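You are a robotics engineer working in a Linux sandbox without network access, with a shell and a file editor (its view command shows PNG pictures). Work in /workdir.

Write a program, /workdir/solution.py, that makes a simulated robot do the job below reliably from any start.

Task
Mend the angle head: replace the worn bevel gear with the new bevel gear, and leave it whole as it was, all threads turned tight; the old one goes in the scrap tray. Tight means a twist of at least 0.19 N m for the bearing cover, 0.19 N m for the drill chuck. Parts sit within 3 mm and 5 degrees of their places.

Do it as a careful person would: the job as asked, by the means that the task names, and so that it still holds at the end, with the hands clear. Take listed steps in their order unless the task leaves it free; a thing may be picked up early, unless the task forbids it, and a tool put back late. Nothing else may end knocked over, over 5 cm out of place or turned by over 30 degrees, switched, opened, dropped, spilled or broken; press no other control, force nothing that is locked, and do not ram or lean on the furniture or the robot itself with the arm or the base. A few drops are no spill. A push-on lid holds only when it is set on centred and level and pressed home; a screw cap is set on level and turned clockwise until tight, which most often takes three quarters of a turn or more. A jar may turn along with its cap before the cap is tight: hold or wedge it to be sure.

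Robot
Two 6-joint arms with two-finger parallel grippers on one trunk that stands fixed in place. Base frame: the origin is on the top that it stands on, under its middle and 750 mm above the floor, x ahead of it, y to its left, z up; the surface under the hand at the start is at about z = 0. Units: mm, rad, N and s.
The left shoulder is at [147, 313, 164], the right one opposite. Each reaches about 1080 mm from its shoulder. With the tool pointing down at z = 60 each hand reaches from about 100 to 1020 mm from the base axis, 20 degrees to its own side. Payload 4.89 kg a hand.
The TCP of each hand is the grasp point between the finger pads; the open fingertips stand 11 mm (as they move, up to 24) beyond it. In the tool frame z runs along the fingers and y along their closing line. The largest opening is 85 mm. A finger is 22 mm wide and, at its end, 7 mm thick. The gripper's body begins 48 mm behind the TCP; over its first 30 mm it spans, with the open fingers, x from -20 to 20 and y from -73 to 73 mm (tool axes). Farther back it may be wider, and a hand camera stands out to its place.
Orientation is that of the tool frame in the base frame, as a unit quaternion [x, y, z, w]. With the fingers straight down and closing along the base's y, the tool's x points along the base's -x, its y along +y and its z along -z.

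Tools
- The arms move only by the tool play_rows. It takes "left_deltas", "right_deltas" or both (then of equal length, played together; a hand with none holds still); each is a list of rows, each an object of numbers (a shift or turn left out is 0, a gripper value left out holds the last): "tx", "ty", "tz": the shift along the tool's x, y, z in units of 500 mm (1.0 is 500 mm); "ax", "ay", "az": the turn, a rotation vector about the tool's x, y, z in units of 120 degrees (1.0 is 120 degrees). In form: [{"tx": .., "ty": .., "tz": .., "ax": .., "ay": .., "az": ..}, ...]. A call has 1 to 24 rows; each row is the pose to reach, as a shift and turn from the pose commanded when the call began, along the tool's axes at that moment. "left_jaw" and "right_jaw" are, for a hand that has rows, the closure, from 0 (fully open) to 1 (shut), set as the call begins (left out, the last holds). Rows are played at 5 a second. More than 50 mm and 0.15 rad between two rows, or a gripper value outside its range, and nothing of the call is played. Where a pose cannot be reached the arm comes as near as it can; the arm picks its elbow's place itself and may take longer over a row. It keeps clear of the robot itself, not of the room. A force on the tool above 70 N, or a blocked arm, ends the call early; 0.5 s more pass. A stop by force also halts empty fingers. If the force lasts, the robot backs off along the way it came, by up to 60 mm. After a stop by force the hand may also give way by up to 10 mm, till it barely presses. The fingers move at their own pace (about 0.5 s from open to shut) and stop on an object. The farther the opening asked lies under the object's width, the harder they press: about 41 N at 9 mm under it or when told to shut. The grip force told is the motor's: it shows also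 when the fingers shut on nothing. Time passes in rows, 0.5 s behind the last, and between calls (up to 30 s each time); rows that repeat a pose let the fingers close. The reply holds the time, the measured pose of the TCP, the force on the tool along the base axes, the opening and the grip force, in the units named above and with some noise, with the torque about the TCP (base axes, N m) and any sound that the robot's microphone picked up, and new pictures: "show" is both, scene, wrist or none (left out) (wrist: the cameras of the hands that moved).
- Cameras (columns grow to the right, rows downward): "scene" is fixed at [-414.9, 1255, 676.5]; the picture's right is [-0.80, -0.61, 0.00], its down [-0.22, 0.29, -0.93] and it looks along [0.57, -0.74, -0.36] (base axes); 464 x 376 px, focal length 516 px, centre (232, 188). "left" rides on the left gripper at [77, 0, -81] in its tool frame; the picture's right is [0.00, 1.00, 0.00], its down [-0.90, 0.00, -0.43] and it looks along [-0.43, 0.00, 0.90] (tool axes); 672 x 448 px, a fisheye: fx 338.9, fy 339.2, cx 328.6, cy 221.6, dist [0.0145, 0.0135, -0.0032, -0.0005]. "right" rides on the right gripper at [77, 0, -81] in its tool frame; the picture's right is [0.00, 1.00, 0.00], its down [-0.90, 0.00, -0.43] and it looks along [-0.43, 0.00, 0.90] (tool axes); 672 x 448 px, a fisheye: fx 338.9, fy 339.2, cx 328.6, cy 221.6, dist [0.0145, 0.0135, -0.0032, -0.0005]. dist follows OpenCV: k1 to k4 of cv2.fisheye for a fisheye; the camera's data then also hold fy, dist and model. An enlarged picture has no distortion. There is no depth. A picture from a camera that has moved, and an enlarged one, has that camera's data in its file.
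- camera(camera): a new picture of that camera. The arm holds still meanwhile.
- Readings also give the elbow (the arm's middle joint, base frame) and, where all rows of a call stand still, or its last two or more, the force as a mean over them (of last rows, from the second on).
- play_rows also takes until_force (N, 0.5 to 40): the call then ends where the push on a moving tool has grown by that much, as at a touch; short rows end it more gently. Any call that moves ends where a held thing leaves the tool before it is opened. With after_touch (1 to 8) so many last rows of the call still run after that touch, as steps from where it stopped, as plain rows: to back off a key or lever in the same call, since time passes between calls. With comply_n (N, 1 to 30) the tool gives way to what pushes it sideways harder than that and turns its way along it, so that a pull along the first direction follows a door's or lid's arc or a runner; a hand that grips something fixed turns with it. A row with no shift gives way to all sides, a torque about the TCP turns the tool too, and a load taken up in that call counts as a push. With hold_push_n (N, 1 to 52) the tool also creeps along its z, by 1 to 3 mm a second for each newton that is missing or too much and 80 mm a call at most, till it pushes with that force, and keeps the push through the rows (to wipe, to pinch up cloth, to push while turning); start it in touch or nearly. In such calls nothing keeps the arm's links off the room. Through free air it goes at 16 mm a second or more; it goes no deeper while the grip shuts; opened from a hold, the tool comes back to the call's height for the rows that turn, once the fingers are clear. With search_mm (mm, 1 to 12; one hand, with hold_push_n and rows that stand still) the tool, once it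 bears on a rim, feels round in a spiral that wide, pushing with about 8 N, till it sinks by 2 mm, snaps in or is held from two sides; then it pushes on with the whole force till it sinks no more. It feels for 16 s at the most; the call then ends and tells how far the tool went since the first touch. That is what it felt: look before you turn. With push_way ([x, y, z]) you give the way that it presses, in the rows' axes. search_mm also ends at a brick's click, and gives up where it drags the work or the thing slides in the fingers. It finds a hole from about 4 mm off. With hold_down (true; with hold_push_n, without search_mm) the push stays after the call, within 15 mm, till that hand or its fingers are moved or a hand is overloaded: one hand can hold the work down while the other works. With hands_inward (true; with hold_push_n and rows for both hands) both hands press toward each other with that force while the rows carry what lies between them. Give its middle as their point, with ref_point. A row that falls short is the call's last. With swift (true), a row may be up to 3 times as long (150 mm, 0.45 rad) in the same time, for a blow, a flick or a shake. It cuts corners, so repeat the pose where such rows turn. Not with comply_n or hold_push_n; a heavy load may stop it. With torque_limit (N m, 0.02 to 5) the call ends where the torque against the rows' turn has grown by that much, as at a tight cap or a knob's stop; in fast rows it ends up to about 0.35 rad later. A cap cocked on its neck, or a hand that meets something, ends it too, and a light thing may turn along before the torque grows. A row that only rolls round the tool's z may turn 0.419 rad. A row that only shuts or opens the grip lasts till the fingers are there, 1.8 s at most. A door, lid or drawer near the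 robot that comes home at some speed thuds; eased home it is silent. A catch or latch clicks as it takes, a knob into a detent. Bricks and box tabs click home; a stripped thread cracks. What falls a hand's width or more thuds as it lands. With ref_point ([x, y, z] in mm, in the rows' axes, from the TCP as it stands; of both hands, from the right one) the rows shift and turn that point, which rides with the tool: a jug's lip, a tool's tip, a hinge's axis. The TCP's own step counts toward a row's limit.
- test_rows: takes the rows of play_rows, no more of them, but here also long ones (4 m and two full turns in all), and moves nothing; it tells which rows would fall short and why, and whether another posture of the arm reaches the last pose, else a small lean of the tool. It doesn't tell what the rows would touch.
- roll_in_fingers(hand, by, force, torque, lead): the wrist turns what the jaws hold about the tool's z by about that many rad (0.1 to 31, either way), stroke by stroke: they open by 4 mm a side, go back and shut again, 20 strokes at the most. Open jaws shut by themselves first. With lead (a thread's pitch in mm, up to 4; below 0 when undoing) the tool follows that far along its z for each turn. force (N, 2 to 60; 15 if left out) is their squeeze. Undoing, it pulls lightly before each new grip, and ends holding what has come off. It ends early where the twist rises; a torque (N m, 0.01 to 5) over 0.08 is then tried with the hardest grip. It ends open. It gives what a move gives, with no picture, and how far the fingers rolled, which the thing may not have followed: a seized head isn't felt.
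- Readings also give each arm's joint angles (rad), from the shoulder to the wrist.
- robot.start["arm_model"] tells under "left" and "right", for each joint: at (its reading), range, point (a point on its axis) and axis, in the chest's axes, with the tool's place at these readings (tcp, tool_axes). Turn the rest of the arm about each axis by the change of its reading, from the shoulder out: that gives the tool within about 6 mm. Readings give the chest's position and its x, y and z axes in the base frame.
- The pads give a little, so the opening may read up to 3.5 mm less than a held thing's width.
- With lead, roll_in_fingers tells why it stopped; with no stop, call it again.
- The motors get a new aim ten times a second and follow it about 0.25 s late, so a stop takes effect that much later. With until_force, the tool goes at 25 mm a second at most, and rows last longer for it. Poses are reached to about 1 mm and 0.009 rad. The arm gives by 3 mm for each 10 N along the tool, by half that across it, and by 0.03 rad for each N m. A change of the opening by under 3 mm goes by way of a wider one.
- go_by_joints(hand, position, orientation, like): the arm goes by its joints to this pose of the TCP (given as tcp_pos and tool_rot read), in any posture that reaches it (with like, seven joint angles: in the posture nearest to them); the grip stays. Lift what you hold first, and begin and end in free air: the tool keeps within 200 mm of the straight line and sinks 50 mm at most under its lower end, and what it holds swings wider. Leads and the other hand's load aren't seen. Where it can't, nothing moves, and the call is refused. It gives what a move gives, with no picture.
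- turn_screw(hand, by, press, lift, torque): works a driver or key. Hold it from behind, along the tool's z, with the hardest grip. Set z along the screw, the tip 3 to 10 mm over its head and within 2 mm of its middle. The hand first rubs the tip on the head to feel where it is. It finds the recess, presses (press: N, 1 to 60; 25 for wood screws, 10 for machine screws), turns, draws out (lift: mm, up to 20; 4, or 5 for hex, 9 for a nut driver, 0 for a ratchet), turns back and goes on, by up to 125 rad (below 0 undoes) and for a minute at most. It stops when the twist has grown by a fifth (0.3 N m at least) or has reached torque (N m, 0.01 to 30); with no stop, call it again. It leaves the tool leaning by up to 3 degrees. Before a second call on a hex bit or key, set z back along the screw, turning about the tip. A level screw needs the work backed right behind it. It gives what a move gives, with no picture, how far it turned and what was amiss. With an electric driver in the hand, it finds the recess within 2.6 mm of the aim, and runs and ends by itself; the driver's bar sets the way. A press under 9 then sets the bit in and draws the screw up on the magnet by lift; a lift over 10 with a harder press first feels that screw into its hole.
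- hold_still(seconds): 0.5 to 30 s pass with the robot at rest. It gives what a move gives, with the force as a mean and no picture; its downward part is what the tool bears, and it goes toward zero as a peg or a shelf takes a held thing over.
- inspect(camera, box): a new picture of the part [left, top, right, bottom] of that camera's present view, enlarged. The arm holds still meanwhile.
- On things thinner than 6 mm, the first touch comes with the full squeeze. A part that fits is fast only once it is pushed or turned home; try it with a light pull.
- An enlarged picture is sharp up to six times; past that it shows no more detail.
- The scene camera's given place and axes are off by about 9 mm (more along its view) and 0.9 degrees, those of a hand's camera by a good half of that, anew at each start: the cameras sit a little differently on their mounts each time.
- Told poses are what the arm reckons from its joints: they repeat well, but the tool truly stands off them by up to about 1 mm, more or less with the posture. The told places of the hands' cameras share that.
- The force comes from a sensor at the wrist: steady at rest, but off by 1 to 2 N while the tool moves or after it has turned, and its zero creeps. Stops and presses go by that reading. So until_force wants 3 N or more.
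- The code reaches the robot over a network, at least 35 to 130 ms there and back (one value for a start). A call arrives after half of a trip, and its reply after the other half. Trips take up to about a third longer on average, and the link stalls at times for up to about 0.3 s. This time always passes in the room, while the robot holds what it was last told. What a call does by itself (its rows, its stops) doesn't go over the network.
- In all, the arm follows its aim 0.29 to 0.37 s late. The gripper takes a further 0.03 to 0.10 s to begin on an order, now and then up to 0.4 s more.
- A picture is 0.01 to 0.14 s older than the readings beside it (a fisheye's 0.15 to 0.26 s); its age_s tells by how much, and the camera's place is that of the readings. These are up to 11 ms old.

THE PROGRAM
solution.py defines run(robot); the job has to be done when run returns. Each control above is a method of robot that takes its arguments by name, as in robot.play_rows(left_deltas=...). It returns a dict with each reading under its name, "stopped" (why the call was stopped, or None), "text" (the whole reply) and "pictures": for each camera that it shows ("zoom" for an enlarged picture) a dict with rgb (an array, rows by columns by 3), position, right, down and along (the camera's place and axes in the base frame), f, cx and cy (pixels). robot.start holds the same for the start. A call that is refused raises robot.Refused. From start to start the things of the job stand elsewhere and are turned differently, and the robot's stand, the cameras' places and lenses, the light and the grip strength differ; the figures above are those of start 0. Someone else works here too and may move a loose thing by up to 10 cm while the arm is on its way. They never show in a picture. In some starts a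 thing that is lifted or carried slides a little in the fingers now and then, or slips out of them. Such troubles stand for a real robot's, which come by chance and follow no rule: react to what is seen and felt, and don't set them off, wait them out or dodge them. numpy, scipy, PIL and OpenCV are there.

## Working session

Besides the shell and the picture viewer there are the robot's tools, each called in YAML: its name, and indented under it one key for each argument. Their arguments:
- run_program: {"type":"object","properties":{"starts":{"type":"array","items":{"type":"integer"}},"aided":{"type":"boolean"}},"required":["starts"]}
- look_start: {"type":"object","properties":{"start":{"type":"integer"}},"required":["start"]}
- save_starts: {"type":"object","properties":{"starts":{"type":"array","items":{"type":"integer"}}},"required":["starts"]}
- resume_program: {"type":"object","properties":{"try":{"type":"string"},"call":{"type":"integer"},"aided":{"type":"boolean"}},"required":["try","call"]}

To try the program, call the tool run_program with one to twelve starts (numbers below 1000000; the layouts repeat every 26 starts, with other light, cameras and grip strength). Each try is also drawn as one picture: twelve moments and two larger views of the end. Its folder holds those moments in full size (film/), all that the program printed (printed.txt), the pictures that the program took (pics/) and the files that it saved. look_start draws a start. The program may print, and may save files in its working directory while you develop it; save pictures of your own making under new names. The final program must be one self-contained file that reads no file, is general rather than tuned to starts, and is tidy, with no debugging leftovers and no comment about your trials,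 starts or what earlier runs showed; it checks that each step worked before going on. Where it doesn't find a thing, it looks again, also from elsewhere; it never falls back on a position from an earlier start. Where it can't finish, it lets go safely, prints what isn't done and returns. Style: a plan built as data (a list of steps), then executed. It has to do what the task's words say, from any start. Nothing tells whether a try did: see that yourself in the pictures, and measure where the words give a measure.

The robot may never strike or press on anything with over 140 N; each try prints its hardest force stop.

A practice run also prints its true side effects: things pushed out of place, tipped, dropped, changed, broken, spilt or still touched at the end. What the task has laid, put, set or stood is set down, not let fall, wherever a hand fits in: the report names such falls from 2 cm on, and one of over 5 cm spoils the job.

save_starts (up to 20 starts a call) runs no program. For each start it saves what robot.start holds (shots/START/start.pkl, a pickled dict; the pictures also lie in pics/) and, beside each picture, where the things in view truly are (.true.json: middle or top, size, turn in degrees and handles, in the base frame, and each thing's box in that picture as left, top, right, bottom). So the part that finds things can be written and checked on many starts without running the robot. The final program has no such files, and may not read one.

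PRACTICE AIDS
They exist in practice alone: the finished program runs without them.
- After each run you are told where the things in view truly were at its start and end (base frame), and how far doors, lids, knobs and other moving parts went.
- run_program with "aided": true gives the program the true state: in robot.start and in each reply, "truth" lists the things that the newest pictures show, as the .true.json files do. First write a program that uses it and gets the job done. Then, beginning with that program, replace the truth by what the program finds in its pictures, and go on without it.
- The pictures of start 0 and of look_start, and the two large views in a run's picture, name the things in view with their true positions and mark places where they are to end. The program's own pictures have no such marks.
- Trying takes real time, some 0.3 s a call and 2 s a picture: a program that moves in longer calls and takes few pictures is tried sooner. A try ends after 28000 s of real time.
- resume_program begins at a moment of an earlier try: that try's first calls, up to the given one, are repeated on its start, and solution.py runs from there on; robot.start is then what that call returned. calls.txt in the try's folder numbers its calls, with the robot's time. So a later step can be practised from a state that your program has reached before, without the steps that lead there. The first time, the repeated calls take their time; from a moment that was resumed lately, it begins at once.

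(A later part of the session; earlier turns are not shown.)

```bash
cd /workdir && cat src/55_turn* src/60_job* src/70_plan*
```

```text
class Turning:
    """Turns a threaded part stroke by stroke: grip, swing round the spindle, open, swing back."""

    TWIST, LEAST_TWIST = 0.3, 0.25       # N m to tighten with, and to accept; the task asks for 0.19

    def __init__(self, arm, bench, part, hand, first, last):
        self.arm, self.bench, self.part = arm, bench, part
        self.hand, self.width = hand, part.grips[0].width
        self.first, self.middle, self.last, self.span = first, (first + last) / 2, last, last - first
        self.rate = 0.41 if hand[2, 2] < -0.9999 else 0.14
        self.feed = part.pitch * self.span / math.tau
        self.most_strokes = math.ceil((part.thread + 2.5 * part.pitch) / self.feed)

    def stance(self, heading):
        return self.bench.poses[self.part] @ turn(z=heading) @ self.hand

    def held(self):
        """The pose that the part would have if it were fixed in the hand."""
        return self.arm.pose @ inverse(self.hand)

    def heading(self, pose):
        return self.middle + wrap(math.atan2(pose[1, 0], pose[0, 0]) - self.middle)

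    def swing(self, start, angle, rise=0.0, rate=None):
        shares = np.linspace(0, 1, 1 + math.ceil(abs(angle) / (rate or self.rate)))
        return [start @ inverse(self.hand) @ shift(z=s * rise) @ turn(z=s * angle) @ self.hand
                for s in shares]

    def regrip(self, heading, squeeze):
        arm, now = self.arm, self.heading(self.arm.aim @ inverse(self.hand))
        arm.jaws(self.width + 9)
        arm.play(self.swing(self.stance(now), heading - now))
        arm.trust_readings(0.5)
        arm.jaws(self.width - squeeze)
        if abs(arm.opening - self.width) > 3:
            raise Setback(f"the fingers didn't close on the {self.part.name}")

    def stroke(self, poses, **options):
        """Turn the part, which pulls the hand round its true axis, and enter where that leaves it.
        Tells whether a limit given in the options ended the stroke."""
        bench, part, before = self.bench, self.part, self.held()
        stopped, after = self.arm.play(poses, **options), self.held()
        angle = self.heading(after) - self.heading(before)
        if not stopped and abs(angle) > 0.5:
            spin = (after @ inverse(before))[:2, :2]
            centre = np.linalg.solve(np.eye(2) - spin, after[:2, 3] - spin @ before[:2, 3])
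            bench.axis = bench.axis + 0.4 * np.clip(centre - bench.axis, -2, 2)
        bench.set_on_thread(part, bench.poses[part][2, 3] + part.pitch * angle / math.tau)
        return stopped

    def undo(self):
        """Unscrew till the part follows a light pull, and leave it resting on the spindle."""
        arm, bench, part, pull = self.arm, self.bench, self.part, 3.5
        for count in range(self.most_strokes):
            self.regrip(self.first, squeeze=8 if count else 12)
            height = self.held()[2, 3]
            if count == 0:
                self.stroke(self.swing(arm.aim, 0.1, rate=0.025))
            poses = self.swing(arm.aim, self.span - 0.1 * (count == 0), self.feed)
            self.stroke(poses[1:] + [shift(z=pull) @ poses[-1]] * 3)
            if self.held()[2, 3] - height > self.feed + 0.65 * pull:
                bench.poses[part] = shift(*bench.axis, part.seat + part.thread)
                bench.on_thread.remove(part)
                arm.move(shift(z=-pull) @ arm.aim)
                arm.jaws(self.width + 16)
                return
        raise Setback(f"the {part.name} doesn't come off its thread")

    def do_up(self):
        """Run the part down with a light grip, then tighten it with a firm one, at another place
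        of its rim if the pads slide. Gives the twist that it stands without turning."""
        arm = self.arm
        for count in range(self.most_strokes):
            self.regrip(self.last, squeeze=4.5)
            if not self.stroke(self.swing(arm.aim, -self.span, -self.feed - 1)[1:], torque_limit=0.2):
                continue
            self.regrip(self.middle + 0.07 + 0.1 * (count % 4), squeeze=12)
            slack = arm.twist(self.bench.axis)
            if self.stroke(self.swing(arm.aim, -0.44, rate=0.02)[1:], torque_limit=self.TWIST):
                twist = abs(arm.twist(self.bench.axis) - slack)
                if twist >= self.LEAST_TWIST:
                    arm.jaws(self.width + 16)
                    return twist
        raise Setback(f"the {self.part.name} doesn't get tight")


# ---------------------------------------------------------------------------- the job

OVERVIEWS = [stance((310, y, z), math.pi, -0.44) for y, z in ((170, 380), (40, 390), (290, 350))]
LOOKOUTS = [stance((140, 200, 330), math.pi, -0.3), stance((380, 150, 380), 0, 0.1)]
LOOKING_OPENING = 60
HOVER = 64                       # height of empty fingertips, to pass over loose parts
SNUG, ROOMY = 68, 130            # bare bench round a part: to stand it there, and to turn it over
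SEEN, SURE = 0.6, 0.8            # scores from which a fit is believed, and no better one sought


@dataclass
class Hold:
    part: Part
    width: float
    opening: float               # of the fingers before and after
    pose: np.ndarray             # of the part in the tool's frame
    start: np.ndarray            # of the hand where it picks the part up
    goal: np.ndarray             # of the part where it is to go

    @property
    def end(self):
        """The pose of the hand that puts the part at its goal."""
        return self.goal @ inverse(self.pose)


class Job:
    def __init__(self, robot):
        self.arm, self.bench = Arm(robot), Bench()
        self.hold = None
        self.failed = []             # poses of the hand at which a part couldn't be taken
        self.wide_views, self.far_view = [], None

    # ---- getting about

    def load(self):
        return carry(self.hold.pose, self.hold.part.shape.skin) if self.hold else np.zeros((0, 3))

    def heights(self):
        return self.bench.heights(self.hold and self.hold.part)

    def above(self, hand):
        """The pose over this one from which the hand can move off sideways. Should a part drop
        out of the fingers onto the bench, they pass over it."""
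        beneath = min(150, self.heights()[away(hand[:3, 3]) < 35].max())
        tips = carry(hand, hand_skin(40))[:, 2].min()
        rise = max(HOVER, beneath + 10) - tips
        if self.hold:
            rise = max(self.hold.part.shape.height + 4 - tips,
                       beneath + 20 - carry(hand, self.load())[:, 2].min())
        return eased(shift(z=max(0, rise)) @ hand)

    def rise(self):
        self.arm.move(self.above(self.arm.aim), stride=15)

    def travel(self, goal, opening=None):
        """Go to a pose in free air; a load goes by the lowest way."""
        arm, obstacles = self.arm, Obstacles(self.heights())
        width = arm.opening if opening is None else opening
        routes = filter(len, (obstacles.route(arm.aim, goal, detour, width, self.load())
                              for detour in (0, 35, -35, 70, -70, 120, -120)))
        for route in sorted(routes, key=effort) if self.hold else routes:
            if arm.allows(route):
                arm.move(*route, stride=30 if self.hold else 45, opening=opening)
                arm.trust_readings(0.4)
                return
        raise Setback("there is no clear way for the hand")

    # ---- looking

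    def look_round(self, overview=OVERVIEWS[0]):
        """From above, bring the places of the tray and of the loose parts up to date."""
        if gap(self.arm.aim, overview) > 5:
            self.travel(overview, LOOKING_OPENING)
        view, bench = self.arm.look(), self.bench
        bench.find_tray(view)
        bench.follow_moves(view)
        return view

    def measure(self, part, guess, far=False):
        """Look closely at where a part is thought to be. Gives its pose and the fit's score."""
        bench, middle = self.bench, carry(guess, part.shape.middle)
        view = self.arm.zoom(middle, 65, part)
        views = [view] if far or self.far_view is None else [self.far_view, view]
        self.far_view = view if far else None
        pose, score = guess, 0.0
        if gap(middle[:2], bench.axis) < 35:
            top = min(part.seat + part.shape.height, SPINDLE_TOP)
            if part is not CHUCK:
                view.hide(carry(shift(*bench.axis), Shape.rings([6, 6], [top, SPINDLE_TOP], 12)[0]))
            starts = [shift(*bench.axis, z) for z in np.arange(part.seat, SPINDLE_TOP, 4.5)]
            pose, score = best_fit(part.shape, [view], starts, np.diag([1, 1, 3, 0.02, 0.02, 0]))
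            score *= gap(pose[:2, 3], bench.axis) < 3.5
            pose = shift(*bench.axis, pose[2, 3])
        on_red = part is BEARING and bench.tray[cell_of(middle)]
        for shape in (part.shape, BEARING_RIM) if on_red else (part.shape,):
            if score < 0.7:
                loose, loose_score = locate(part, shape, views, guess, bench.floor(middle))
                if loose_score > score and bench.has_room_for(part, loose):
                    pose, score = loose, loose_score
        return pose, score

    def confirm(self, part):
        """From near by, see whether a part is where it is thought to be, and how exactly."""
        pose, score = self.measure(part, self.bench.poses[part])
        if score >= SEEN:
            self.bench.poses[part] = pose
        return score >= SEEN

    def guesses(self, part):
        """Poses near which the part may be, from one viewpoint after the other."""
        bench, known = self.bench, self.bench.poses.get(part)
        for overview in OVERVIEWS + LOOKOUTS:
            spots = bench.sightings(self.look_round(overview), part)[:4]
            if known is not None and gap(known[:2, 3], bench.axis) < 60:
                yield shift(*bench.axis, part.seat + part.thread)
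            elif known is not None:
                spots.insert(1, known[:2, 3])
            for spot in spots + bench.tray_spots(part)[:1]:
                yield leaning(part.shape, spot, 0, 0, bench.floor(spot))

    def find(self, part):
        """Find a part wherever it is, looking from several places if need be."""
        found, best_score = None, 0.0
        for guess in self.guesses(part):
            pose, score = self.measure(part, guess, far=True)
            if score > best_score:
                found, best_score = (pose, self.far_view), score
            if score >= (SEEN if gap(pose[:2, 3], self.bench.axis) < 1 else SURE):
                break
        if best_score < SEEN:
            raise Setback(f"the {part.name} isn't to be found")
        self.bench.poses[part], self.far_view = found

    # ---- picking and placing

    def choose_hold(self, part, choices):
        """A hold that works both where the part is and at a goal; the choices are lists of
        goals, the most wanted first. Else one that gets the part out into the open, or None."""
        bench, pose = self.bench, self.bench.poses[part]
        obstacles = Obstacles(bench.heights(part), self.failed)

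        def holds(grip, poses, opening):
            on_axis = gap(poses[0][:2, 3], bench.axis) < 10
            return obstacles.holds(grip, poses, opening, 8 + on_axis * (SPINDLE_TOP - poses[0][2, 3]))

        ways = [(grip, grip.width + slack) for grip in part.grips for slack in (18, 9)]
        at_start = [holds(grip, [pose], opening) for grip, opening in ways]
        for goals in filter(len, choices if any(at_start) else ()):
            for (grip, opening), here in zip(ways, at_start):
                if here and (grip is part.grips[0] or gap(goals[0][:2, 3], bench.axis) > 10):
                    there = holds(grip, goals, opening)
                    slants = here.keys() & there.keys()
                    if slants:
                        slant = min(slants, key=lambda s: here[s][0] + there[s][0])
                        in_tool = inverse(grip.hand(slant))
                        return Hold(part, grip.width, opening, in_tool, here[slant][1],
                                    there[slant][1] @ in_tool)
        foot = [*carry(pose, part.shape.middle)[:2], carry(pose, part.shape.skin)[:, 2].min()]
        moves = [shift(*spot) @ inverse(shift(*foot)) for spot in bench.free_spots(part, ROOMY, 4)]
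        for hand, width, opening in obstacles.pinches(part.shape, pose):
            for move in moves:
                if obstacles.headroom((shift(z=8) @ move @ hand)[None], opening)[0] > 0:
                    return Hold(part, width, opening, inverse(hand) @ pose, hand, move @ pose)
        return None

    def plan_hold(self, part, choices):
        """Choose a hold. Where there is none, make way for the next attempt."""
        hold = self.choose_hold(part, choices())
        if hold:
            return hold
        if not self.clear_neighbour(part) and not self.bench.on_spindle(part):
            self.draw_out(part)
        raise Setback(f"the fingers had no room to take the {part.name}")

    def clear_neighbour(self, part):
        """Stand a part that is next to this one farther off. Tells whether there was one."""
        for other in self.bench.neighbours(part):
            places = functools.partial(self.standing_places, other, ROOMY)
            if self.choose_hold(other, places()):
                self.find(other)
                self.pick_up(other, places)
                self.put_down()
                return True
        return False

    def draw_out(self, part):
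        """Rest the shut fingertips on a part and draw it toward the open."""
        arm, bench = self.arm, self.bench
        obstacles = Obstacles(bench.heights(part))
        hand, pull = obstacles.drag(part.shape, bench.poses[part], bench.ways_out(part))
        self.travel(self.above(hand), 0)
        if arm.move(shift(z=-8) @ hand, stride=2, until_force=4):
            arm.move(pull @ arm.aim, stride=3, hold_push_n=6, push_way=arm.down)
            bench.poses[part] = pull @ bench.poses[part]
        self.rise()

    def approach(self, part, choices):
        """Go over the part and plan the hold again on a close look, till the plan stands. If a close
        look has failed here before and the part was found here again, the look from afar will do."""
        hold = self.plan_hold(part, choices)
        again = any(gap(hand[:3, 3], hold.start[:3, 3]) < 20 for hand in self.failed)
        self.failed.append(hold.start)
        for _ in range(3):
            self.travel(self.above(hold.start), hold.opening)
            if not self.confirm(part) and not again:
                raise Setback(f"the {part.name} is no longer where it was")
            planned, hold = self.failed.pop(), self.plan_hold(part, choices)
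            self.failed.append(hold.start)
            if gap(planned, hold.start) < 10 and gap(planned[:3, :3], hold.start[:3, :3]) < 0.45:
                break
        self.travel(self.above(hold.start), hold.opening)
        return hold

    def pick_up(self, part, choices):
        """Take the part so that it can be brought to one of the goals that choices() gives."""
        arm, bench = self.arm, self.bench
        hold = self.approach(part, choices)
        if arm.move(hold.start, stride=4.5, until_force=8):
            raise Setback(f"the fingers met something on their way to the {part.name}")
        arm.jaws(hold.width - 12)
        if abs(arm.opening - hold.width) > 4.5:
            arm.jaws(hold.opening)
            raise Setback(f"the fingers didn't close on the {part.name}")
        self.hold = hold
        lift = SPINDLE_TOP + 6 - bench.poses[part][2, 3] if bench.on_spindle(part) else 8
        if arm.feel(lift, force=14):
            self.let_go()
            if part.pitch and bench.on_spindle(part):
                bench.set_on_thread(part, bench.poses[part][2, 3])
            raise Setback(f"the {part.name} doesn't come free")
        self.failed.pop()
        self.rise()
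        self.check_hold()

    def check_hold(self):
        arm = self.arm
        if not arm.grips:
            arm.call("hold_still", seconds=0.5)
        if not arm.grips or arm.opening < 4:
            name = self.hold.part.name
            self.let_go()
            raise Setback(f"the {name} slipped out of the fingers")

    def see_in_hand(self):
        """See how the part now sits in the fingers, for it may have slid or swung."""
        arm, hold, shape = self.arm, self.hold, self.hold.part.shape
        expected = arm.pose @ hold.pose
        view = arm.zoom(carry(expected, shape.middle), 48, hold.part)
        starts = [shift(z=-slide) @ expected @ about(shape.middle, turn(y=angle))
                  for angle in (0, -0.2, 0.2) for slide in (0, 3, 6, 10)]
        pose, score = best_fit(shape, [view], starts, np.diag([3, 1, 3, 0.005, 0.1, 0]))
        if score >= SEEN:
            hold.pose = inverse(arm.pose) @ pose
        return score >= SEEN

    def bring(self):
        """Carry the part over its goal. Tells whether it could be seen in the fingers there."""
        self.travel(self.above(self.hold.end))
        self.check_hold()
        return self.see_in_hand()

    def let_go(self):
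        hold, self.hold = self.hold, None
        self.bench.poses[hold.part] = squared(hold.part, self.arm.pose @ hold.pose)
        self.arm.jaws(hold.opening, rows=2)

    def set_down(self):
        """Lower the part till it bears on something, let go and rise."""
        lowest = carry(self.arm.pose, self.load())[:, 2].min()
        if not self.arm.feel(-max(lowest - 14, 1), force=5):
            self.arm.feel(-26, force=4)
        self.let_go()
        self.rise()

    def put_down(self):
        """Set the part at its goal on the bench or in the tray, and see how it lies there."""
        part = self.hold.part
        self.bring()
        self.arm.move(self.above(self.hold.end), stride=15)
        self.set_down()
        if not self.confirm(part):
            self.find(part)

    def slide_on(self):
        """Bring the part over the spindle, slide it down to its goal, let go and look."""
        arm, hold = self.arm, self.hold

        def excess():
            return (arm.pose @ hold.pose)[2, 3] - hold.goal[2, 3]

        if not self.bring():
            raise Setback(f"the {hold.part.name} sits badly in the fingers")
        arm.line_up(shift(z=SPINDLE_TOP + 6 - hold.goal[2, 3]) @ hold.end)
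        arm.feel(-excess() - 3, force=8)
        if excess() > 2.5:
            arm.play([arm.aim] * 3, hold_push_n=8, search_mm=4, push_way=arm.down)
            arm.feel(-max(excess(), 0) - 3, force=8)
        self.check_hold()
        if excess() > 4:
            raise Setback(f"the {hold.part.name} doesn't go down the spindle")
        self.let_go()
        self.rise()
        if not self.confirm(hold.part):
            self.find(hold.part)

    def standing_places(self, part, need=SNUG):
        """Goals on the bare bench: standing up if it can be done, else a step on the way there."""
        bench, now = self.bench, lean(self.bench.poses[part])
        yield [shift(*spot) for spot in bench.free_spots(part, need, 5)]
        spots = bench.free_spots(part, ROOMY, 4)
        yield [shift(*spot) for spot in spots]

        def lying(angle):
            return [leaning(part.shape, spot, angle, heading)
                    for spot in spots for heading in headings_for(angle, 12)]

        steps = list(np.arange(0.2, min(part.rights, now), 0.2))
        steps += [angle for angle in part.rests[1:] if angle < now - 0.5]
        yield from map(lying, steps)
        obstacles = Obstacles(bench.heights(part))
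        grip = part.grips[now > 2]
        onward = obstacles.holds(grip, lying(steps[-1] if steps else 0), grip.width + 18).keys()
        turned = lying(part.nearest_rest(now))
        promise = [len(onward & obstacles.holds(grip, [pose], grip.width + 18)) for pose in turned]
        yield from ([turned[i]] for i in np.argsort(promise)[::-1][:8])

    def stands_free(self, part):
        pose = self.bench.poses[part]
        return lean(pose) < 0.1 and pose[2, 3] < 2.5

    def stand_up(self, part):
        for _ in range(5):
            if self.stands_free(part):
                return
            self.pick_up(part, lambda: self.standing_places(part))
            self.put_down()
        raise Setback(f"the {part.name} won't stand on the bench")

    # ---- turning the threads

    def reach_for_thread(self, part):
        """Go over a part on the spindle. Gives the hand's pose in the part's frame and the
        headings between which the hand can swing round the spindle."""
        bench, grip = self.bench, part.grips[0]
        obstacles, seat = Obstacles(bench.heights(part)), shift(*bench.axis, part.seat)
        x, y = bench.axis - SHOULDER[:2]
        headings = math.atan2(y, x) - 0.15 + np.arange(-math.tau, 0, 0.05)

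        def swept(hand, angles):
            return np.array([seat @ turn(z=angle) @ hand for angle in angles])

        options = []
        for slant in range(0, 37, 6):
            hands = swept(grip.hand(slant), headings)
            clear = obstacles.headroom(hands, grip.width + 12)[0] > 1
            run = headings[largest(clear & Posture.of(shift(z=part.thread + 4) @ hands).possible)][:72]
            options.append((len(run) * (1 - slant / 60 if slant else 3), grip.hand(slant), list(run)))
        _, hand, run = max(options, key=lambda option: option[0])
        if len(run) > 10:
            self.travel(self.above(seat @ turn(z=np.mean(run)) @ hand), grip.width + 16)
        for _ in range(2):
            while len(run) > 10 and not self.arm.allows(swept(hand, run[len(run) // 2:])):
                run = run[:-3]
            run.reverse()
        if len(run) <= 10:
            raise Setback(f"the hand has no room to turn the {part.name}")
        return hand, run[1], run[-2]

    def turning(self, part):
        hand, first, last = self.reach_for_thread(part)
        turning = Turning(self.arm, self.bench, part, hand, first, last)
        if self.arm.move(turning.stance((first + last) / 2), stride=4.5, until_force=8):
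            raise Setback(f"the fingers met something on their way to the {part.name}")
        return turning

    # ---- the steps of the plan

    def make_room(self):
        """fold the left arm away"""
        fold_left_arm(self.arm)
        self.arm.move(shift(z=max(0, 400 - self.arm.aim[2, 3])) @ self.arm.aim)

    def survey(self):
        """look the bench over"""
        bench, self.wide_views = self.bench, []
        for overview in OVERVIEWS[1:]:
            self.travel(overview, 85)
            self.wide_views.append(self.arm.look(balance=not self.wide_views))
            bench.find_tray(self.wide_views[-1])
        axis = bench.guess_axis(self.wide_views)
        bench.poses = {CHUCK: shift(*axis, CHUCK.seat)}
        bench.chart(self.wide_views, axis)

    def find_spindle(self):
        """measure where the spindle stands"""
        arm, bench = self.arm, self.bench
        chuck, views = bench.poses[CHUCK], []
        over = self.above(stance((*bench.axis, SPINDLE_TOP), -1.6, 0))
        for pose in [OVERVIEWS[-1]] + [over @ turn(z=roll) for roll in (-2.4, -1.0, 0.4)]:
            self.travel(pose, LOOKING_OPENING)
            views.append(arm.zoom(carry(chuck, (0, 0, 10)), 62, CHUCK))
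        mount, chuck, score = calibrate(views, chuck)
        if score < 0.55:
            self.survey()
            raise Setback("the head's outline doesn't fit its pictures")
        arm.mount, axis = mount, chuck[:2, 3].copy()
        bench.poses = {part: shift(*axis, part.seat) for part in (WORN_GEAR, BEARING, COVER, CHUCK)}
        for view in self.wide_views:
            view.pose = view.told @ mount
        bench.chart(self.wide_views, axis)

    def have_ready(self, part):
        """find the {}"""
        self.find(part)
        self.bench.chart(self.wide_views, self.bench.axis)

    def take_off(self, part):
        """take the {} off and stand it aside"""
        if part in self.bench.on_thread:
            self.turning(part).undo()
            self.rise()
        self.find(part)
        self.stand_up(part)

    def scrap(self, part):
        """have the {} in the scrap tray"""
        bench = self.bench

        def in_tray():
            rest = part.nearest_rest(lean(bench.poses[part]))
            yield [leaning(part.shape, spot, rest, heading, TRAY_FLOOR)
                   for spot in bench.tray_spots(part) for heading in headings_for(rest, 8)]
            yield from self.standing_places(part)

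        if not any(bench.find_tray(self.look_round(overview)) for overview in OVERVIEWS):
            raise Setback("the scrap tray isn't to be seen")
        self.find(part)
        for _ in range(4):
            if bench.in_tray(part):
                return
            self.pick_up(part, in_tray)
            self.put_down()
            self.look_round()
        raise Setback(f"the {part.name} isn't in the tray")

    def put_on(self, part):
        """put the {} on the spindle"""
        bench, height = self.bench, part.seat + part.thread

        def places():
            if lean(bench.poses[part]) < 0.3:
                yield [shift(*bench.axis, height)]
            yield from self.standing_places(part)

        self.find(part)
        for _ in range(5):
            if bench.seated(part, height):
                if part.pitch:
                    bench.set_on_thread(part, height)
                return
            self.pick_up(part, places)
            if gap(self.hold.goal[:2, 3], bench.axis) < 10:
                self.slide_on()
            else:
                self.put_down()
        raise Setback(f"the {part.name} doesn't sit in its place")

    def screw_tight(self, part):
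        """screw the {} tight"""
        bench = self.bench
        if part not in bench.on_thread:
            self.put_on(part)
        twist = self.turning(part).do_up()
        self.rise()
        by_turns = bench.poses[part][2, 3]
        by_sight = bench.poses[part][2, 3] if self.confirm(part) else by_turns
        bench.set_on_thread(part, (by_turns + by_sight) / 2)
        if not bench.seated(part, part.seat):
            self.take_off(part)
            raise Setback(f"the {part.name} jammed before it was down")
        print(f"The {part.name} is tight at {twist:.2f} N m.")

    def withdraw(self):
        """take the hand clear"""
        self.travel(OVERVIEWS[0], LOOKING_OPENING)

    # ---- after a setback

    def recover(self):
        """Get the hand empty and clear: what it still holds is set down, not dropped."""
        arm, bench, hold = self.arm, self.bench, self.hold
        self.far_view = None
        if hold and not arm.grips:
            self.let_go()
        elif hold:
            try:
                arm.feel(self.above(arm.aim)[2, 3] - arm.aim[2, 3], force=14)
                self.rise()
                for spot in bench.free_spots(hold.part, 90, 1):
                    middle = carry(arm.aim @ hold.pose, hold.part.shape.middle)
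                    self.travel(self.above(shift(*spot) @ shift(*-middle) @ arm.aim))
            finally:
                if arm.grips:
                    self.set_down()
                else:
                    self.let_go()
        else:
            arm.jaws(max(arm.opening, min(arm.opening + 9, LOOKING_OPENING)))
        arm.trust_readings(0.5)
        self.rise()


# ---------------------------------------------------------------------------- the plan

PLAN = [
    (Job.make_room,),
    (Job.survey,),
    (Job.find_spindle,),
    (Job.have_ready, NEW_GEAR),
    (Job.take_off, CHUCK),
    (Job.take_off, COVER),
    (Job.take_off, BEARING),
    (Job.scrap, WORN_GEAR),
    (Job.put_on, NEW_GEAR),
    (Job.put_on, BEARING),
    (Job.put_on, COVER),
    (Job.screw_tight, COVER),
    (Job.put_on, CHUCK),
    (Job.screw_tight, CHUCK),
    (Job.scrap, WORN_GEAR),
    (Job.withdraw,),
]
ATTEMPTS = 8


def describe(step):
    action, *parts = step
    return action.__doc__.format(*(part.name for part in parts))


def attempt(job, step):
    """Do one step, starting it afresh after each setback. Tells whether it got done."""
    action, *parts = step
    for _ in range(ATTEMPTS):
        try:
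            action(job, *parts)
            return True
        except Setback as setback:
            print(f"Setback in '{describe(step)}': {setback}")
        try:
            job.recover()
        except Setback as setback:
            print(f"Setback while getting clear: {setback}")
    return False


def run(robot):
    job = Job(robot)
    for index, step in enumerate(PLAN):
        if not attempt(job, step):
            attempt(job, PLAN[-1])
            print("Not done:", "; ".join(describe(left) for left in PLAN[index:-1]))
            return
    print("Done: the new gear is in, the head is closed tight and the worn gear is in the tray.")
```

```bash
cd /workdir && cat src/40_bench*
```

```text
# ---------------------------------------------------------------------------- the bench

CELL = 3.0
CORNER = np.array([-150.0, -450.0])
HEADINGS = np.arange(24) * math.tau / 24
ATTITUDES = list(itertools.product(HEADINGS, (0, 0.3, -0.3, 0.6, -0.6), (0, 0.3, -0.3)))
GRID = CORNER + CELL * np.stack(np.mgrid[:300, :450], -1)


def layer(z):
    return np.dstack([GRID, np.full(GRID.shape[:2], float(z))])


def away(point):
    """Each cell's distance from a point."""
    return np.linalg.norm(GRID - np.asarray(point)[:2], axis=-1)


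def cell_of(points):
    index = np.rint((np.asarray(points)[..., :2] - CORNER) / CELL).astype(int)
    return np.clip(index[..., 0], 0, GRID.shape[0] - 1), np.clip(index[..., 1], 0, GRID.shape[1] - 1)


def room(free):
    """Each cell's distance from the nearest cell that isn't free."""
    return CELL * cv2.distanceTransform(free.astype(np.uint8), cv2.DIST_L2, 5)


def blurred(plan, radius):
    return cv2.GaussianBlur(plan, (0, 0), radius / CELL)


def largest(mask):
    labels, count = ndimage.label(mask)
    return labels == 1 + np.bincount(labels.ravel())[1:].argmax() if count else mask


def main_patch(mask, radius):
    """The largest stretch of the mask in which a disc of this radius can move about."""
    return room(~largest(room(mask) > radius)) < radius + CELL


def bare_bench(view):
    """The cells that a view shows as grey and smooth."""
    level = view.sample(view.level, layer(0))
    rough = cv2.morphologyEx(level, cv2.MORPH_GRADIENT, np.ones((3, 3))).mean(-1)
    return ((view.sample(view.clear, layer(0)) > 0.99) & (np.ptp(level, axis=-1) < 0.22)
            & (rough < 0.1) & (level.mean(-1) > -0.8))


def paint(plan, points, value):
    """Fill in the plan under a solid with these corners."""
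    corners = np.column_stack(cell_of(points)[::-1]).astype(np.int32)
    return cv2.fillConvexPoly(plan, cv2.convexHull(corners), value)


def footprint(points):
    return paint(np.zeros(GRID.shape[:2]), points, 1) > 0


def head_heights(offsets, heading):
    """The height of the emptied head and its stand at these offsets from the spindle."""
    along, aside = np.moveaxis(offsets @ turn(z=heading)[:2, :2], -1, 0)
    blocks = [top * ((back < along) & (along < front) & (np.abs(aside) < half_width))
              for back, front, half_width, top in HEAD_BLOCKS]
    drums = [top * (np.hypot(along, aside) < radius) for radius, top in HEAD_DRUMS]
    return np.max(blocks + drums, axis=0)


class Bench:
    """What stands where, as plans seen from above."""

    def __init__(self):
        self.axis = None                 # of the spindle
        self.tray = self.plate = self.clutter = np.zeros(GRID.shape[:2], bool)
        self.poses = {}                  # where each part was last known to be
        self.on_thread = {CHUCK, COVER}  # the parts that can be turned, but not lifted
        mast = np.where(np.abs(GRID[..., 1]) < 35, 4 * (35 - GRID[..., 0]), 0)
        self.robot = np.max([mast, 130 * (away((0, 0)) < 70), 240 * (away(LEFT_BASE) < 80)], axis=0)
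        self.fixed = self.robot

    @staticmethod
    def guess_axis(views):
        """Where a black chuck stands over a blue cover on a green plate, in all of the views."""
        stack = [("black", CHUCK.seat + 15, 12), ("blue", COVER.seat, 25), ("green", 6, 50)]
        score = np.prod([blurred(view.sample(view.shares[colour] * view.clear, layer(z)), radius)
                         for view in views for colour, z, radius in stack], axis=0)
        if score.max() ** (1 / (3 * len(views))) < 0.12:
            raise Setback("the angle head isn't to be seen")
        return GRID.reshape(-1, 2)[score.argmax()]

    def chart(self, views, axis):
        """Enter the head, and whatever else keeps the bench from being bare in all of the views."""
        green, near = views[-1].sample(views[-1].shares["green"], layer(8)), away(axis) < 130
        heading = max(np.arange(0, math.tau, 0.02),
                      key=lambda h: green[near] @ (head_heights(GRID[near] - axis, h) > 0))
        head = head_heights(GRID - axis, heading)
        self.axis, self.plate = axis, head >= PLATE_TOP
        closed_head = np.where(away(axis) < 20, CHUCK.seat + CHUCK.shape.height, head)
        bulk, eye = np.dstack([GRID, closed_head])[head > 0], views[-1].pose[:3, 3]
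        covered = footprint(np.r_[bulk, eye + (bulk - eye) * eye[2] / (eye[2] - bulk[:, 2:])])
        parts = [footprint(carry(pose, part.shape.skin)) for part, pose in self.poses.items()]
        known = room(~np.any([covered, self.tray, *parts], axis=0)) < 20
        bare = np.any([main_patch(bare_bench(view) | known, 8) for view in views], axis=0)
        beyond = room(~ndimage.binary_fill_holes(main_patch(bare, 24)))
        by_robot = room(self.robot <= 0) < 50
        self.clutter = ~ndimage.binary_fill_holes((room(beyond < 32) > 32) | by_robot)
        # Beyond the head stand cards that lean away from the robot: they rise with depth, and their
        # sides are steep. What stands on the right arm's own side is passed over at a safe height.
        depth = CELL * np.cumsum(self.clutter & (GRID[..., 0] > GRID[self.plate][:, 0].max()), axis=0)
        cards = np.minimum(2 * ndimage.maximum_filter1d(depth, 31, axis=1), 290)
        self.fixed = np.max([self.robot, head, cards * (cards > 45),
                             self.clutter * np.where(GRID[..., 1] < 0, 135, 60)], axis=0)

    def find_tray(self, view):
        """Enter the red tray if the view shows all of it."""
        rim, foot = (view.sample(view.shares["red"], layer(z)) > 0.4 for z in (TRAY_RIM, 2))
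        cells = GRID[largest(room(ndimage.binary_fill_holes(rim & foot)) > CELL)]
        if len(cells) * CELL ** 2 > 5000:
            middle, size, angle = cv2.minAreaRect(cells.astype(np.float32))
            if 80 < min(size) and 110 < max(size) < 150:
                self.tray = footprint(cv2.boxPoints((middle, np.add(size, 2 * CELL), angle)))
                return True
        return False

    def sightings(self, view, part, least=0.003):
        """Places where a wide view shows a patch of the part's colour and size, likeliest first."""
        shape = part.shape
        share = view.sample(view.shares[shape.colour] * view.clear, layer(min(shape.height, 20)))
        if part is BEARING:
            steel = view.sample(view.shares["steel"] * view.clear, layer(20)) * (room(self.tray) > 9)
            share = np.where(room(~self.tray) < 15, steel, share)
        score = blurred(share, 0.5 * shape.radius) - 1.3 * blurred(share, 1.4 * shape.radius)
        peaks = ((score == ndimage.maximum_filter(score, 13)) & (score > least)
                 & (room(self.clutter) < 15) & (self.robot <= 0))
        if part in self.poses:
            score = score / (1 + away(self.poses[part][:2, 3]) / 200)
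        return list(GRID[peaks][np.argsort(-score[peaks])])

    def follow_moves(self, view):
        """Shift each loose part that a wide view shows to have gone to a place near by."""
        for part, pose in self.poses.items():
            in_sight = view.sample(view.clear, carry(pose, part.shape.bands)).min() > 0.99
            if in_sight and not self.on_spindle(part):
                middle, spots = carry(pose, part.shape.middle)[:2], self.sightings(view, part, 0.08)
                spot = min(spots, key=lambda s: gap(s, middle), default=middle)
                if 15 < gap(spot, middle) < 130:
                    self.poses[part] = shift(*(spot - middle)) @ pose

    def floor(self, spot):
        return TRAY_FLOOR if self.tray[cell_of(spot)] else PLATE_TOP * self.plate[cell_of(spot)]

    def on_spindle(self, part):
        pose = self.poses.get(part)
        return (pose is not None and gap(pose[:2, 3], self.axis) < 4 and lean(pose) < 0.15
                and 30 < pose[2, 3] < SPINDLE_TOP)

    def seated(self, part, height):
        return self.on_spindle(part) and abs(self.poses[part][2, 3] - height) < 2.5

    def set_on_thread(self, part, height):
        self.on_thread.add(part)
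        self.poses[part] = shift(*self.axis, np.clip(height, part.seat, part.seat + part.thread))

    def has_room_for(self, part, pose):
        """A part can't lie inside of what stands on the bench; the clutter's edge is a rough one."""
        middle = carry(pose, part.shape.middle)
        lowest = ndimage.minimum_filter(self.fixed, 3)[cell_of(middle)]
        return middle[2] > lowest or 0 < room(self.clutter)[cell_of(middle)] < 20

    def in_tray(self, part):
        middle = carry(self.poses[part], part.shape.middle)
        return room(self.tray)[cell_of(middle)] > 15 and middle[2] < TRAY_RIM

    def heights(self, without=None):
        """The height of everything but one part."""
        bands = [band for part, pose in self.poses.items() if part is not without
                 for band in carry(pose, part.shape.bands)]
        parts = np.zeros(GRID.shape[:2])
        for band in sorted(bands, key=lambda points: points[:, 2].max()):
            paint(parts, band, band[:, 2].max())
        tray = np.where(room(self.tray) > 9, TRAY_FLOOR, (TRAY_RIM + 1) * self.tray)
        return np.max([self.fixed, parts, tray], axis=0)

    def free_spots(self, part, need, count):
        """Spots with so much bare bench round them, or else the most, the handiest first."""
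        space = room((self.heights(part) <= 0) & (away(LEFT_BASE) > 110) & (away((0, 0)) > 110))
        cost = (away(self.axis) + 12 * np.maximum(need - space, 0)
                + 4 * np.maximum(np.abs(GRID[..., 0] - self.axis[0] - 25) - 65, 0))
        cost[(away(SHOULDER) > 850) | (away(SHOULDER) < 400) | (space < 40)] = np.inf
        return spread_out(cost, count, 45)

    def neighbours(self, part):
        """The parts on the bench that lie within a finger's breadth or two of it, nearest first."""
        distance = room(~footprint(carry(self.poses[part], part.shape.skin)))
        gaps = {other: distance[cell_of(carry(pose, other.shape.skin))].min()
                for other, pose in self.poses.items()
                if other is not part and not self.on_spindle(other) and not self.in_tray(other)}
        return [other for other in sorted(gaps, key=gaps.get) if gaps[other] < 35]

    def ways_out(self, part):
        """Short shifts over the bench, first those that give the part the most room on the way."""
        points = carry(self.poses[part], part.shape.skin)
        space = room(self.heights(part) <= points[:, 2].min() + 3)
        ways = [carry(turn(z=heading), (30, 0, 0)) for heading in HEADINGS]
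        ways.sort(key=lambda way: -sum(np.sqrt(space[cell_of(points + share * way)]).sum()
                                       for share in (0.25, 0.5, 0.75, 1)))
        return [shift(*way) for way in ways[:6]]

    def tray_spots(self, part):
        space = room(self.tray & (self.heights(part) < 10))
        return spread_out(np.where(space > 22, -space, np.inf), 7, 14)


def spread_out(cost, count, distance):
    spots = []
    while len(spots) < count and np.isfinite(cost.min()):
        spots.append(GRID.reshape(-1, 2)[cost.argmin()])
        cost = np.where(away(spots[-1]) < distance, np.inf, cost)
    return spots


def effort(route):
    """A route's length, with its high stretches counted for more."""
    return np.linalg.norm(np.diff(route[:, :3, 3], axis=0), axis=1) @ route[1:, 2, 3]


class Obstacles:
    """Tests poses of the hand against a plan of heights, and against the grips that have failed."""

    def __init__(self, heights, failed=()):
        self.failed = failed
        barred = 98 * (away(LEFT_BASE) < 95)     # the controller keeps the hand out of here
        heights = np.maximum(heights, barred).astype(np.float32)
        self.tight, self.loose = cv2.dilate(heights, disc(3)), cv2.dilate(heights, disc(9))

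    def headroom(self, poses, opening, load=np.zeros((0, 3))):
        """For each pose, the least height of the arm and its load over what is next to them, and
        over what is a little farther off; minus infinity where the arm can't take the pose."""
        headroom = np.full((2, len(poses)), -np.inf)
        possible = np.flatnonzero(Posture.of(poses).possible)
        skin = np.r_[hand_skin(round(opening)), load]
        for first in range(0, len(possible), 100):
            chunk = possible[first:first + 100]
            hands = skin @ poses[chunk, :3, :3].transpose(0, 2, 1) + poses[chunk, None, :3, 3]
            points = np.concatenate([hands, Posture.of(poses[chunk]).skin()], axis=1)
            cells = cell_of(points)
            headroom[:, chunk] = [(points[..., 2] - plan[cells]).min(1)
                                  for plan in (self.tight, self.loose)]
        return headroom

    def finger_room(self, hands, width, opening):
        """The headroom of fingers that shut from the opening to this width."""
        tips = fingertip(opening)
        pads = itertools.product((-PAD, 0, PAD), (-width / 2 - 3, width / 2 + 3), (tips, tips - 20))
        return self.headroom(hands @ shift(z=fingertip(width) - tips), opening, list(pads))

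    def route(self, start, goal, detour, opening, load):
        """Poses that lead to the goal, so far to one side of the straight line and over all that is
        in the way; none if that can't be done. A load stays as low as it can."""
        path = np.r_[[start], between(start, goal, 7)]
        level = path[:, :3, 3] * (1, 1, 0)
        gone, to_go = (np.linalg.norm(level - level[end], axis=1) for end in (0, -1))
        aside = np.sign(detour) * np.minimum(np.minimum(gone, to_go), abs(detour))
        path[:, :3, 3] += aside[:, None] * np.cross((0, 0, 1), unit(level[-1] - level[0]))
        margin = 14 if len(load) else 4
        if len(load):
            path[1:-1, 2, 3] = min(start[2, 3], goal[2, 3])
        for _ in range(4):
            ramped = (path[:, 2, 3] - 1.5 * np.abs(gone - gone[1:-1, None])).max(1)
            for i, height in enumerate(ramped, 1):
                path[i] = eased(shift(z=height - path[i, 2, 3]) @ path[i])
            tight, loose = self.headroom(path, opening, load)
            cramped = (gone < 30) & (loose[0] < margin) | (to_go < 30) & (loose[-1] < margin)
            lack = np.where(cramped, -tight, margin - loose)[1:]
            if lack.max() <= 0:
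                return path[1:]
            if lack.max() > 160:
                break
            path[1:-1, 2, 3] += np.where(lack > 0, lack + 2, 0)[:-1]
        return []

    def awkwardness(self, hands, rise=10.0):
        """What it costs to grip with the hand in each of these poses and then rise so far."""
        raised = Posture.of(shift(z=rise) @ hands)
        failures = sum((np.linalg.norm(hands[:, :3, 3] - failed[:3, 3], axis=1) < 20)
                       & (np.linalg.norm(hands[:, :3, :3] - failed[:3, :3], axis=(1, 2)) < 0.6)
                       for failed in self.failed)
        cost = (2 * np.arccos(np.minimum(-hands[:, 2, 2], 1)) + 2 * np.abs(hands[:, 2, 1]) + failures
                + 0.1 * np.abs(raised.roll) + 0.03 * np.maximum(raised.stretch - EASY_STRETCH, 0))
        return np.where(raised.possible & (failures < 2), cost, np.inf)

    def holds(self, grip, poses, opening, rise=10.0):
        """For each slant at which a part in one of these poses can be gripped and raised so far:
        a cost and the best pose of the hand."""
        spins = np.array([turn(z=heading) for heading in HEADINGS])
        slanted = np.array([grip.hand(slant) for slant in grip.slants])
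        hands = np.array(poses)[:, None, None] @ spins[:, None] @ slanted
        downward = (hands[..., 2, 2] < -0.3) & (np.abs(hands[..., 2, 1]) < 0.55)
        (ranks, _, slants), hands = np.nonzero(downward), hands[downward]
        tight, loose = self.finger_room(hands, grip.width, opening)
        cost = self.awkwardness(hands, rise) + 0.1 * ranks + 0.5 * (loose < 1)
        usable = np.flatnonzero((tight > 1) & (cost < np.inf))
        return {grip.slants[slants[i]]: (cost[i], hands[i])
                for i in usable[np.argsort(-cost[usable])]}

    def drag(self, shape, pose, pulls):
        """A pose with the shut fingers' lowest corner on top of a part, and the first free pull."""
        points = carry(pose, shape.fine_skin)
        top = points[points[:, 2] > points[:, 2].max() - 1].mean(0)
        centred = np.array([stance(top, heading, tilt) @ turn(x=cant)
                            @ shift(-PAD * np.sign(tilt), -6 * np.sign(cant), -fingertip(0))
                            for heading, tilt, cant in ATTITUDES])
        for lead, pull in itertools.product((0, 0.15, 0.3), pulls):
            hands = shift(*lead * pull[:3, 3]) @ centred
            clear = np.minimum(*(self.headroom(poses, 0)[0] for poses in (hands, pull @ hands))) > 3
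            cost = np.where(clear, self.awkwardness(hands), np.inf)
            if cost.min() < np.inf:
                return hands[cost.argmin()], pull
        raise Setback("the fingers can't get at the part")

    def pinches(self, shape, pose):
        """Ways to nip a part from any side at all, the handiest first: the hand's pose, the
        part's width between the fingers, and their opening."""
        middle, options = carry(pose, shape.middle), []
        for heading, tilt, cant in ATTITUDES:
            hand = eased(stance(middle, heading_of(pose) + heading, tilt) @ turn(x=cant))
            points = carry(inverse(hand) @ pose, shape.fine_skin)
            sides = points[:, 1].min(), points[:, 1].max()
            one, other = (points[np.abs(points[:, 1] - side) < 0.8] for side in sides)
            width = sides[1] - sides[0]
            skew = gap(one.mean(0)[::2], other.mean(0)[::2]) / width
            depth = max(one[:, 2].min(), other[:, 2].min()) + 8 - fingertip(width)
            for aside in (0, -7, 7):
                x = (one[:, 0].mean() + other[:, 0].mean()) / 2 + aside
                on_pads = all(np.abs(patch[:, 0] - x).min() < PAD - 4 for patch in (one, other))
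                if skew < 0.6 and on_pads:
                    nip = hand @ shift(x, sum(sides) / 2, depth)
                    cost = 3 * skew + 0.1 * abs(aside) + self.awkwardness(nip[None])[0]
                    options += [(cost, nip, width, width + 16), (cost + 0.8, nip, width, width + 8)]
        for cost, hand, width, opening in sorted(options, key=lambda option: option[0]):
            if cost < np.inf and self.finger_room(hand[None], width, opening)[0] > 1:
                yield hand, width, opening
```

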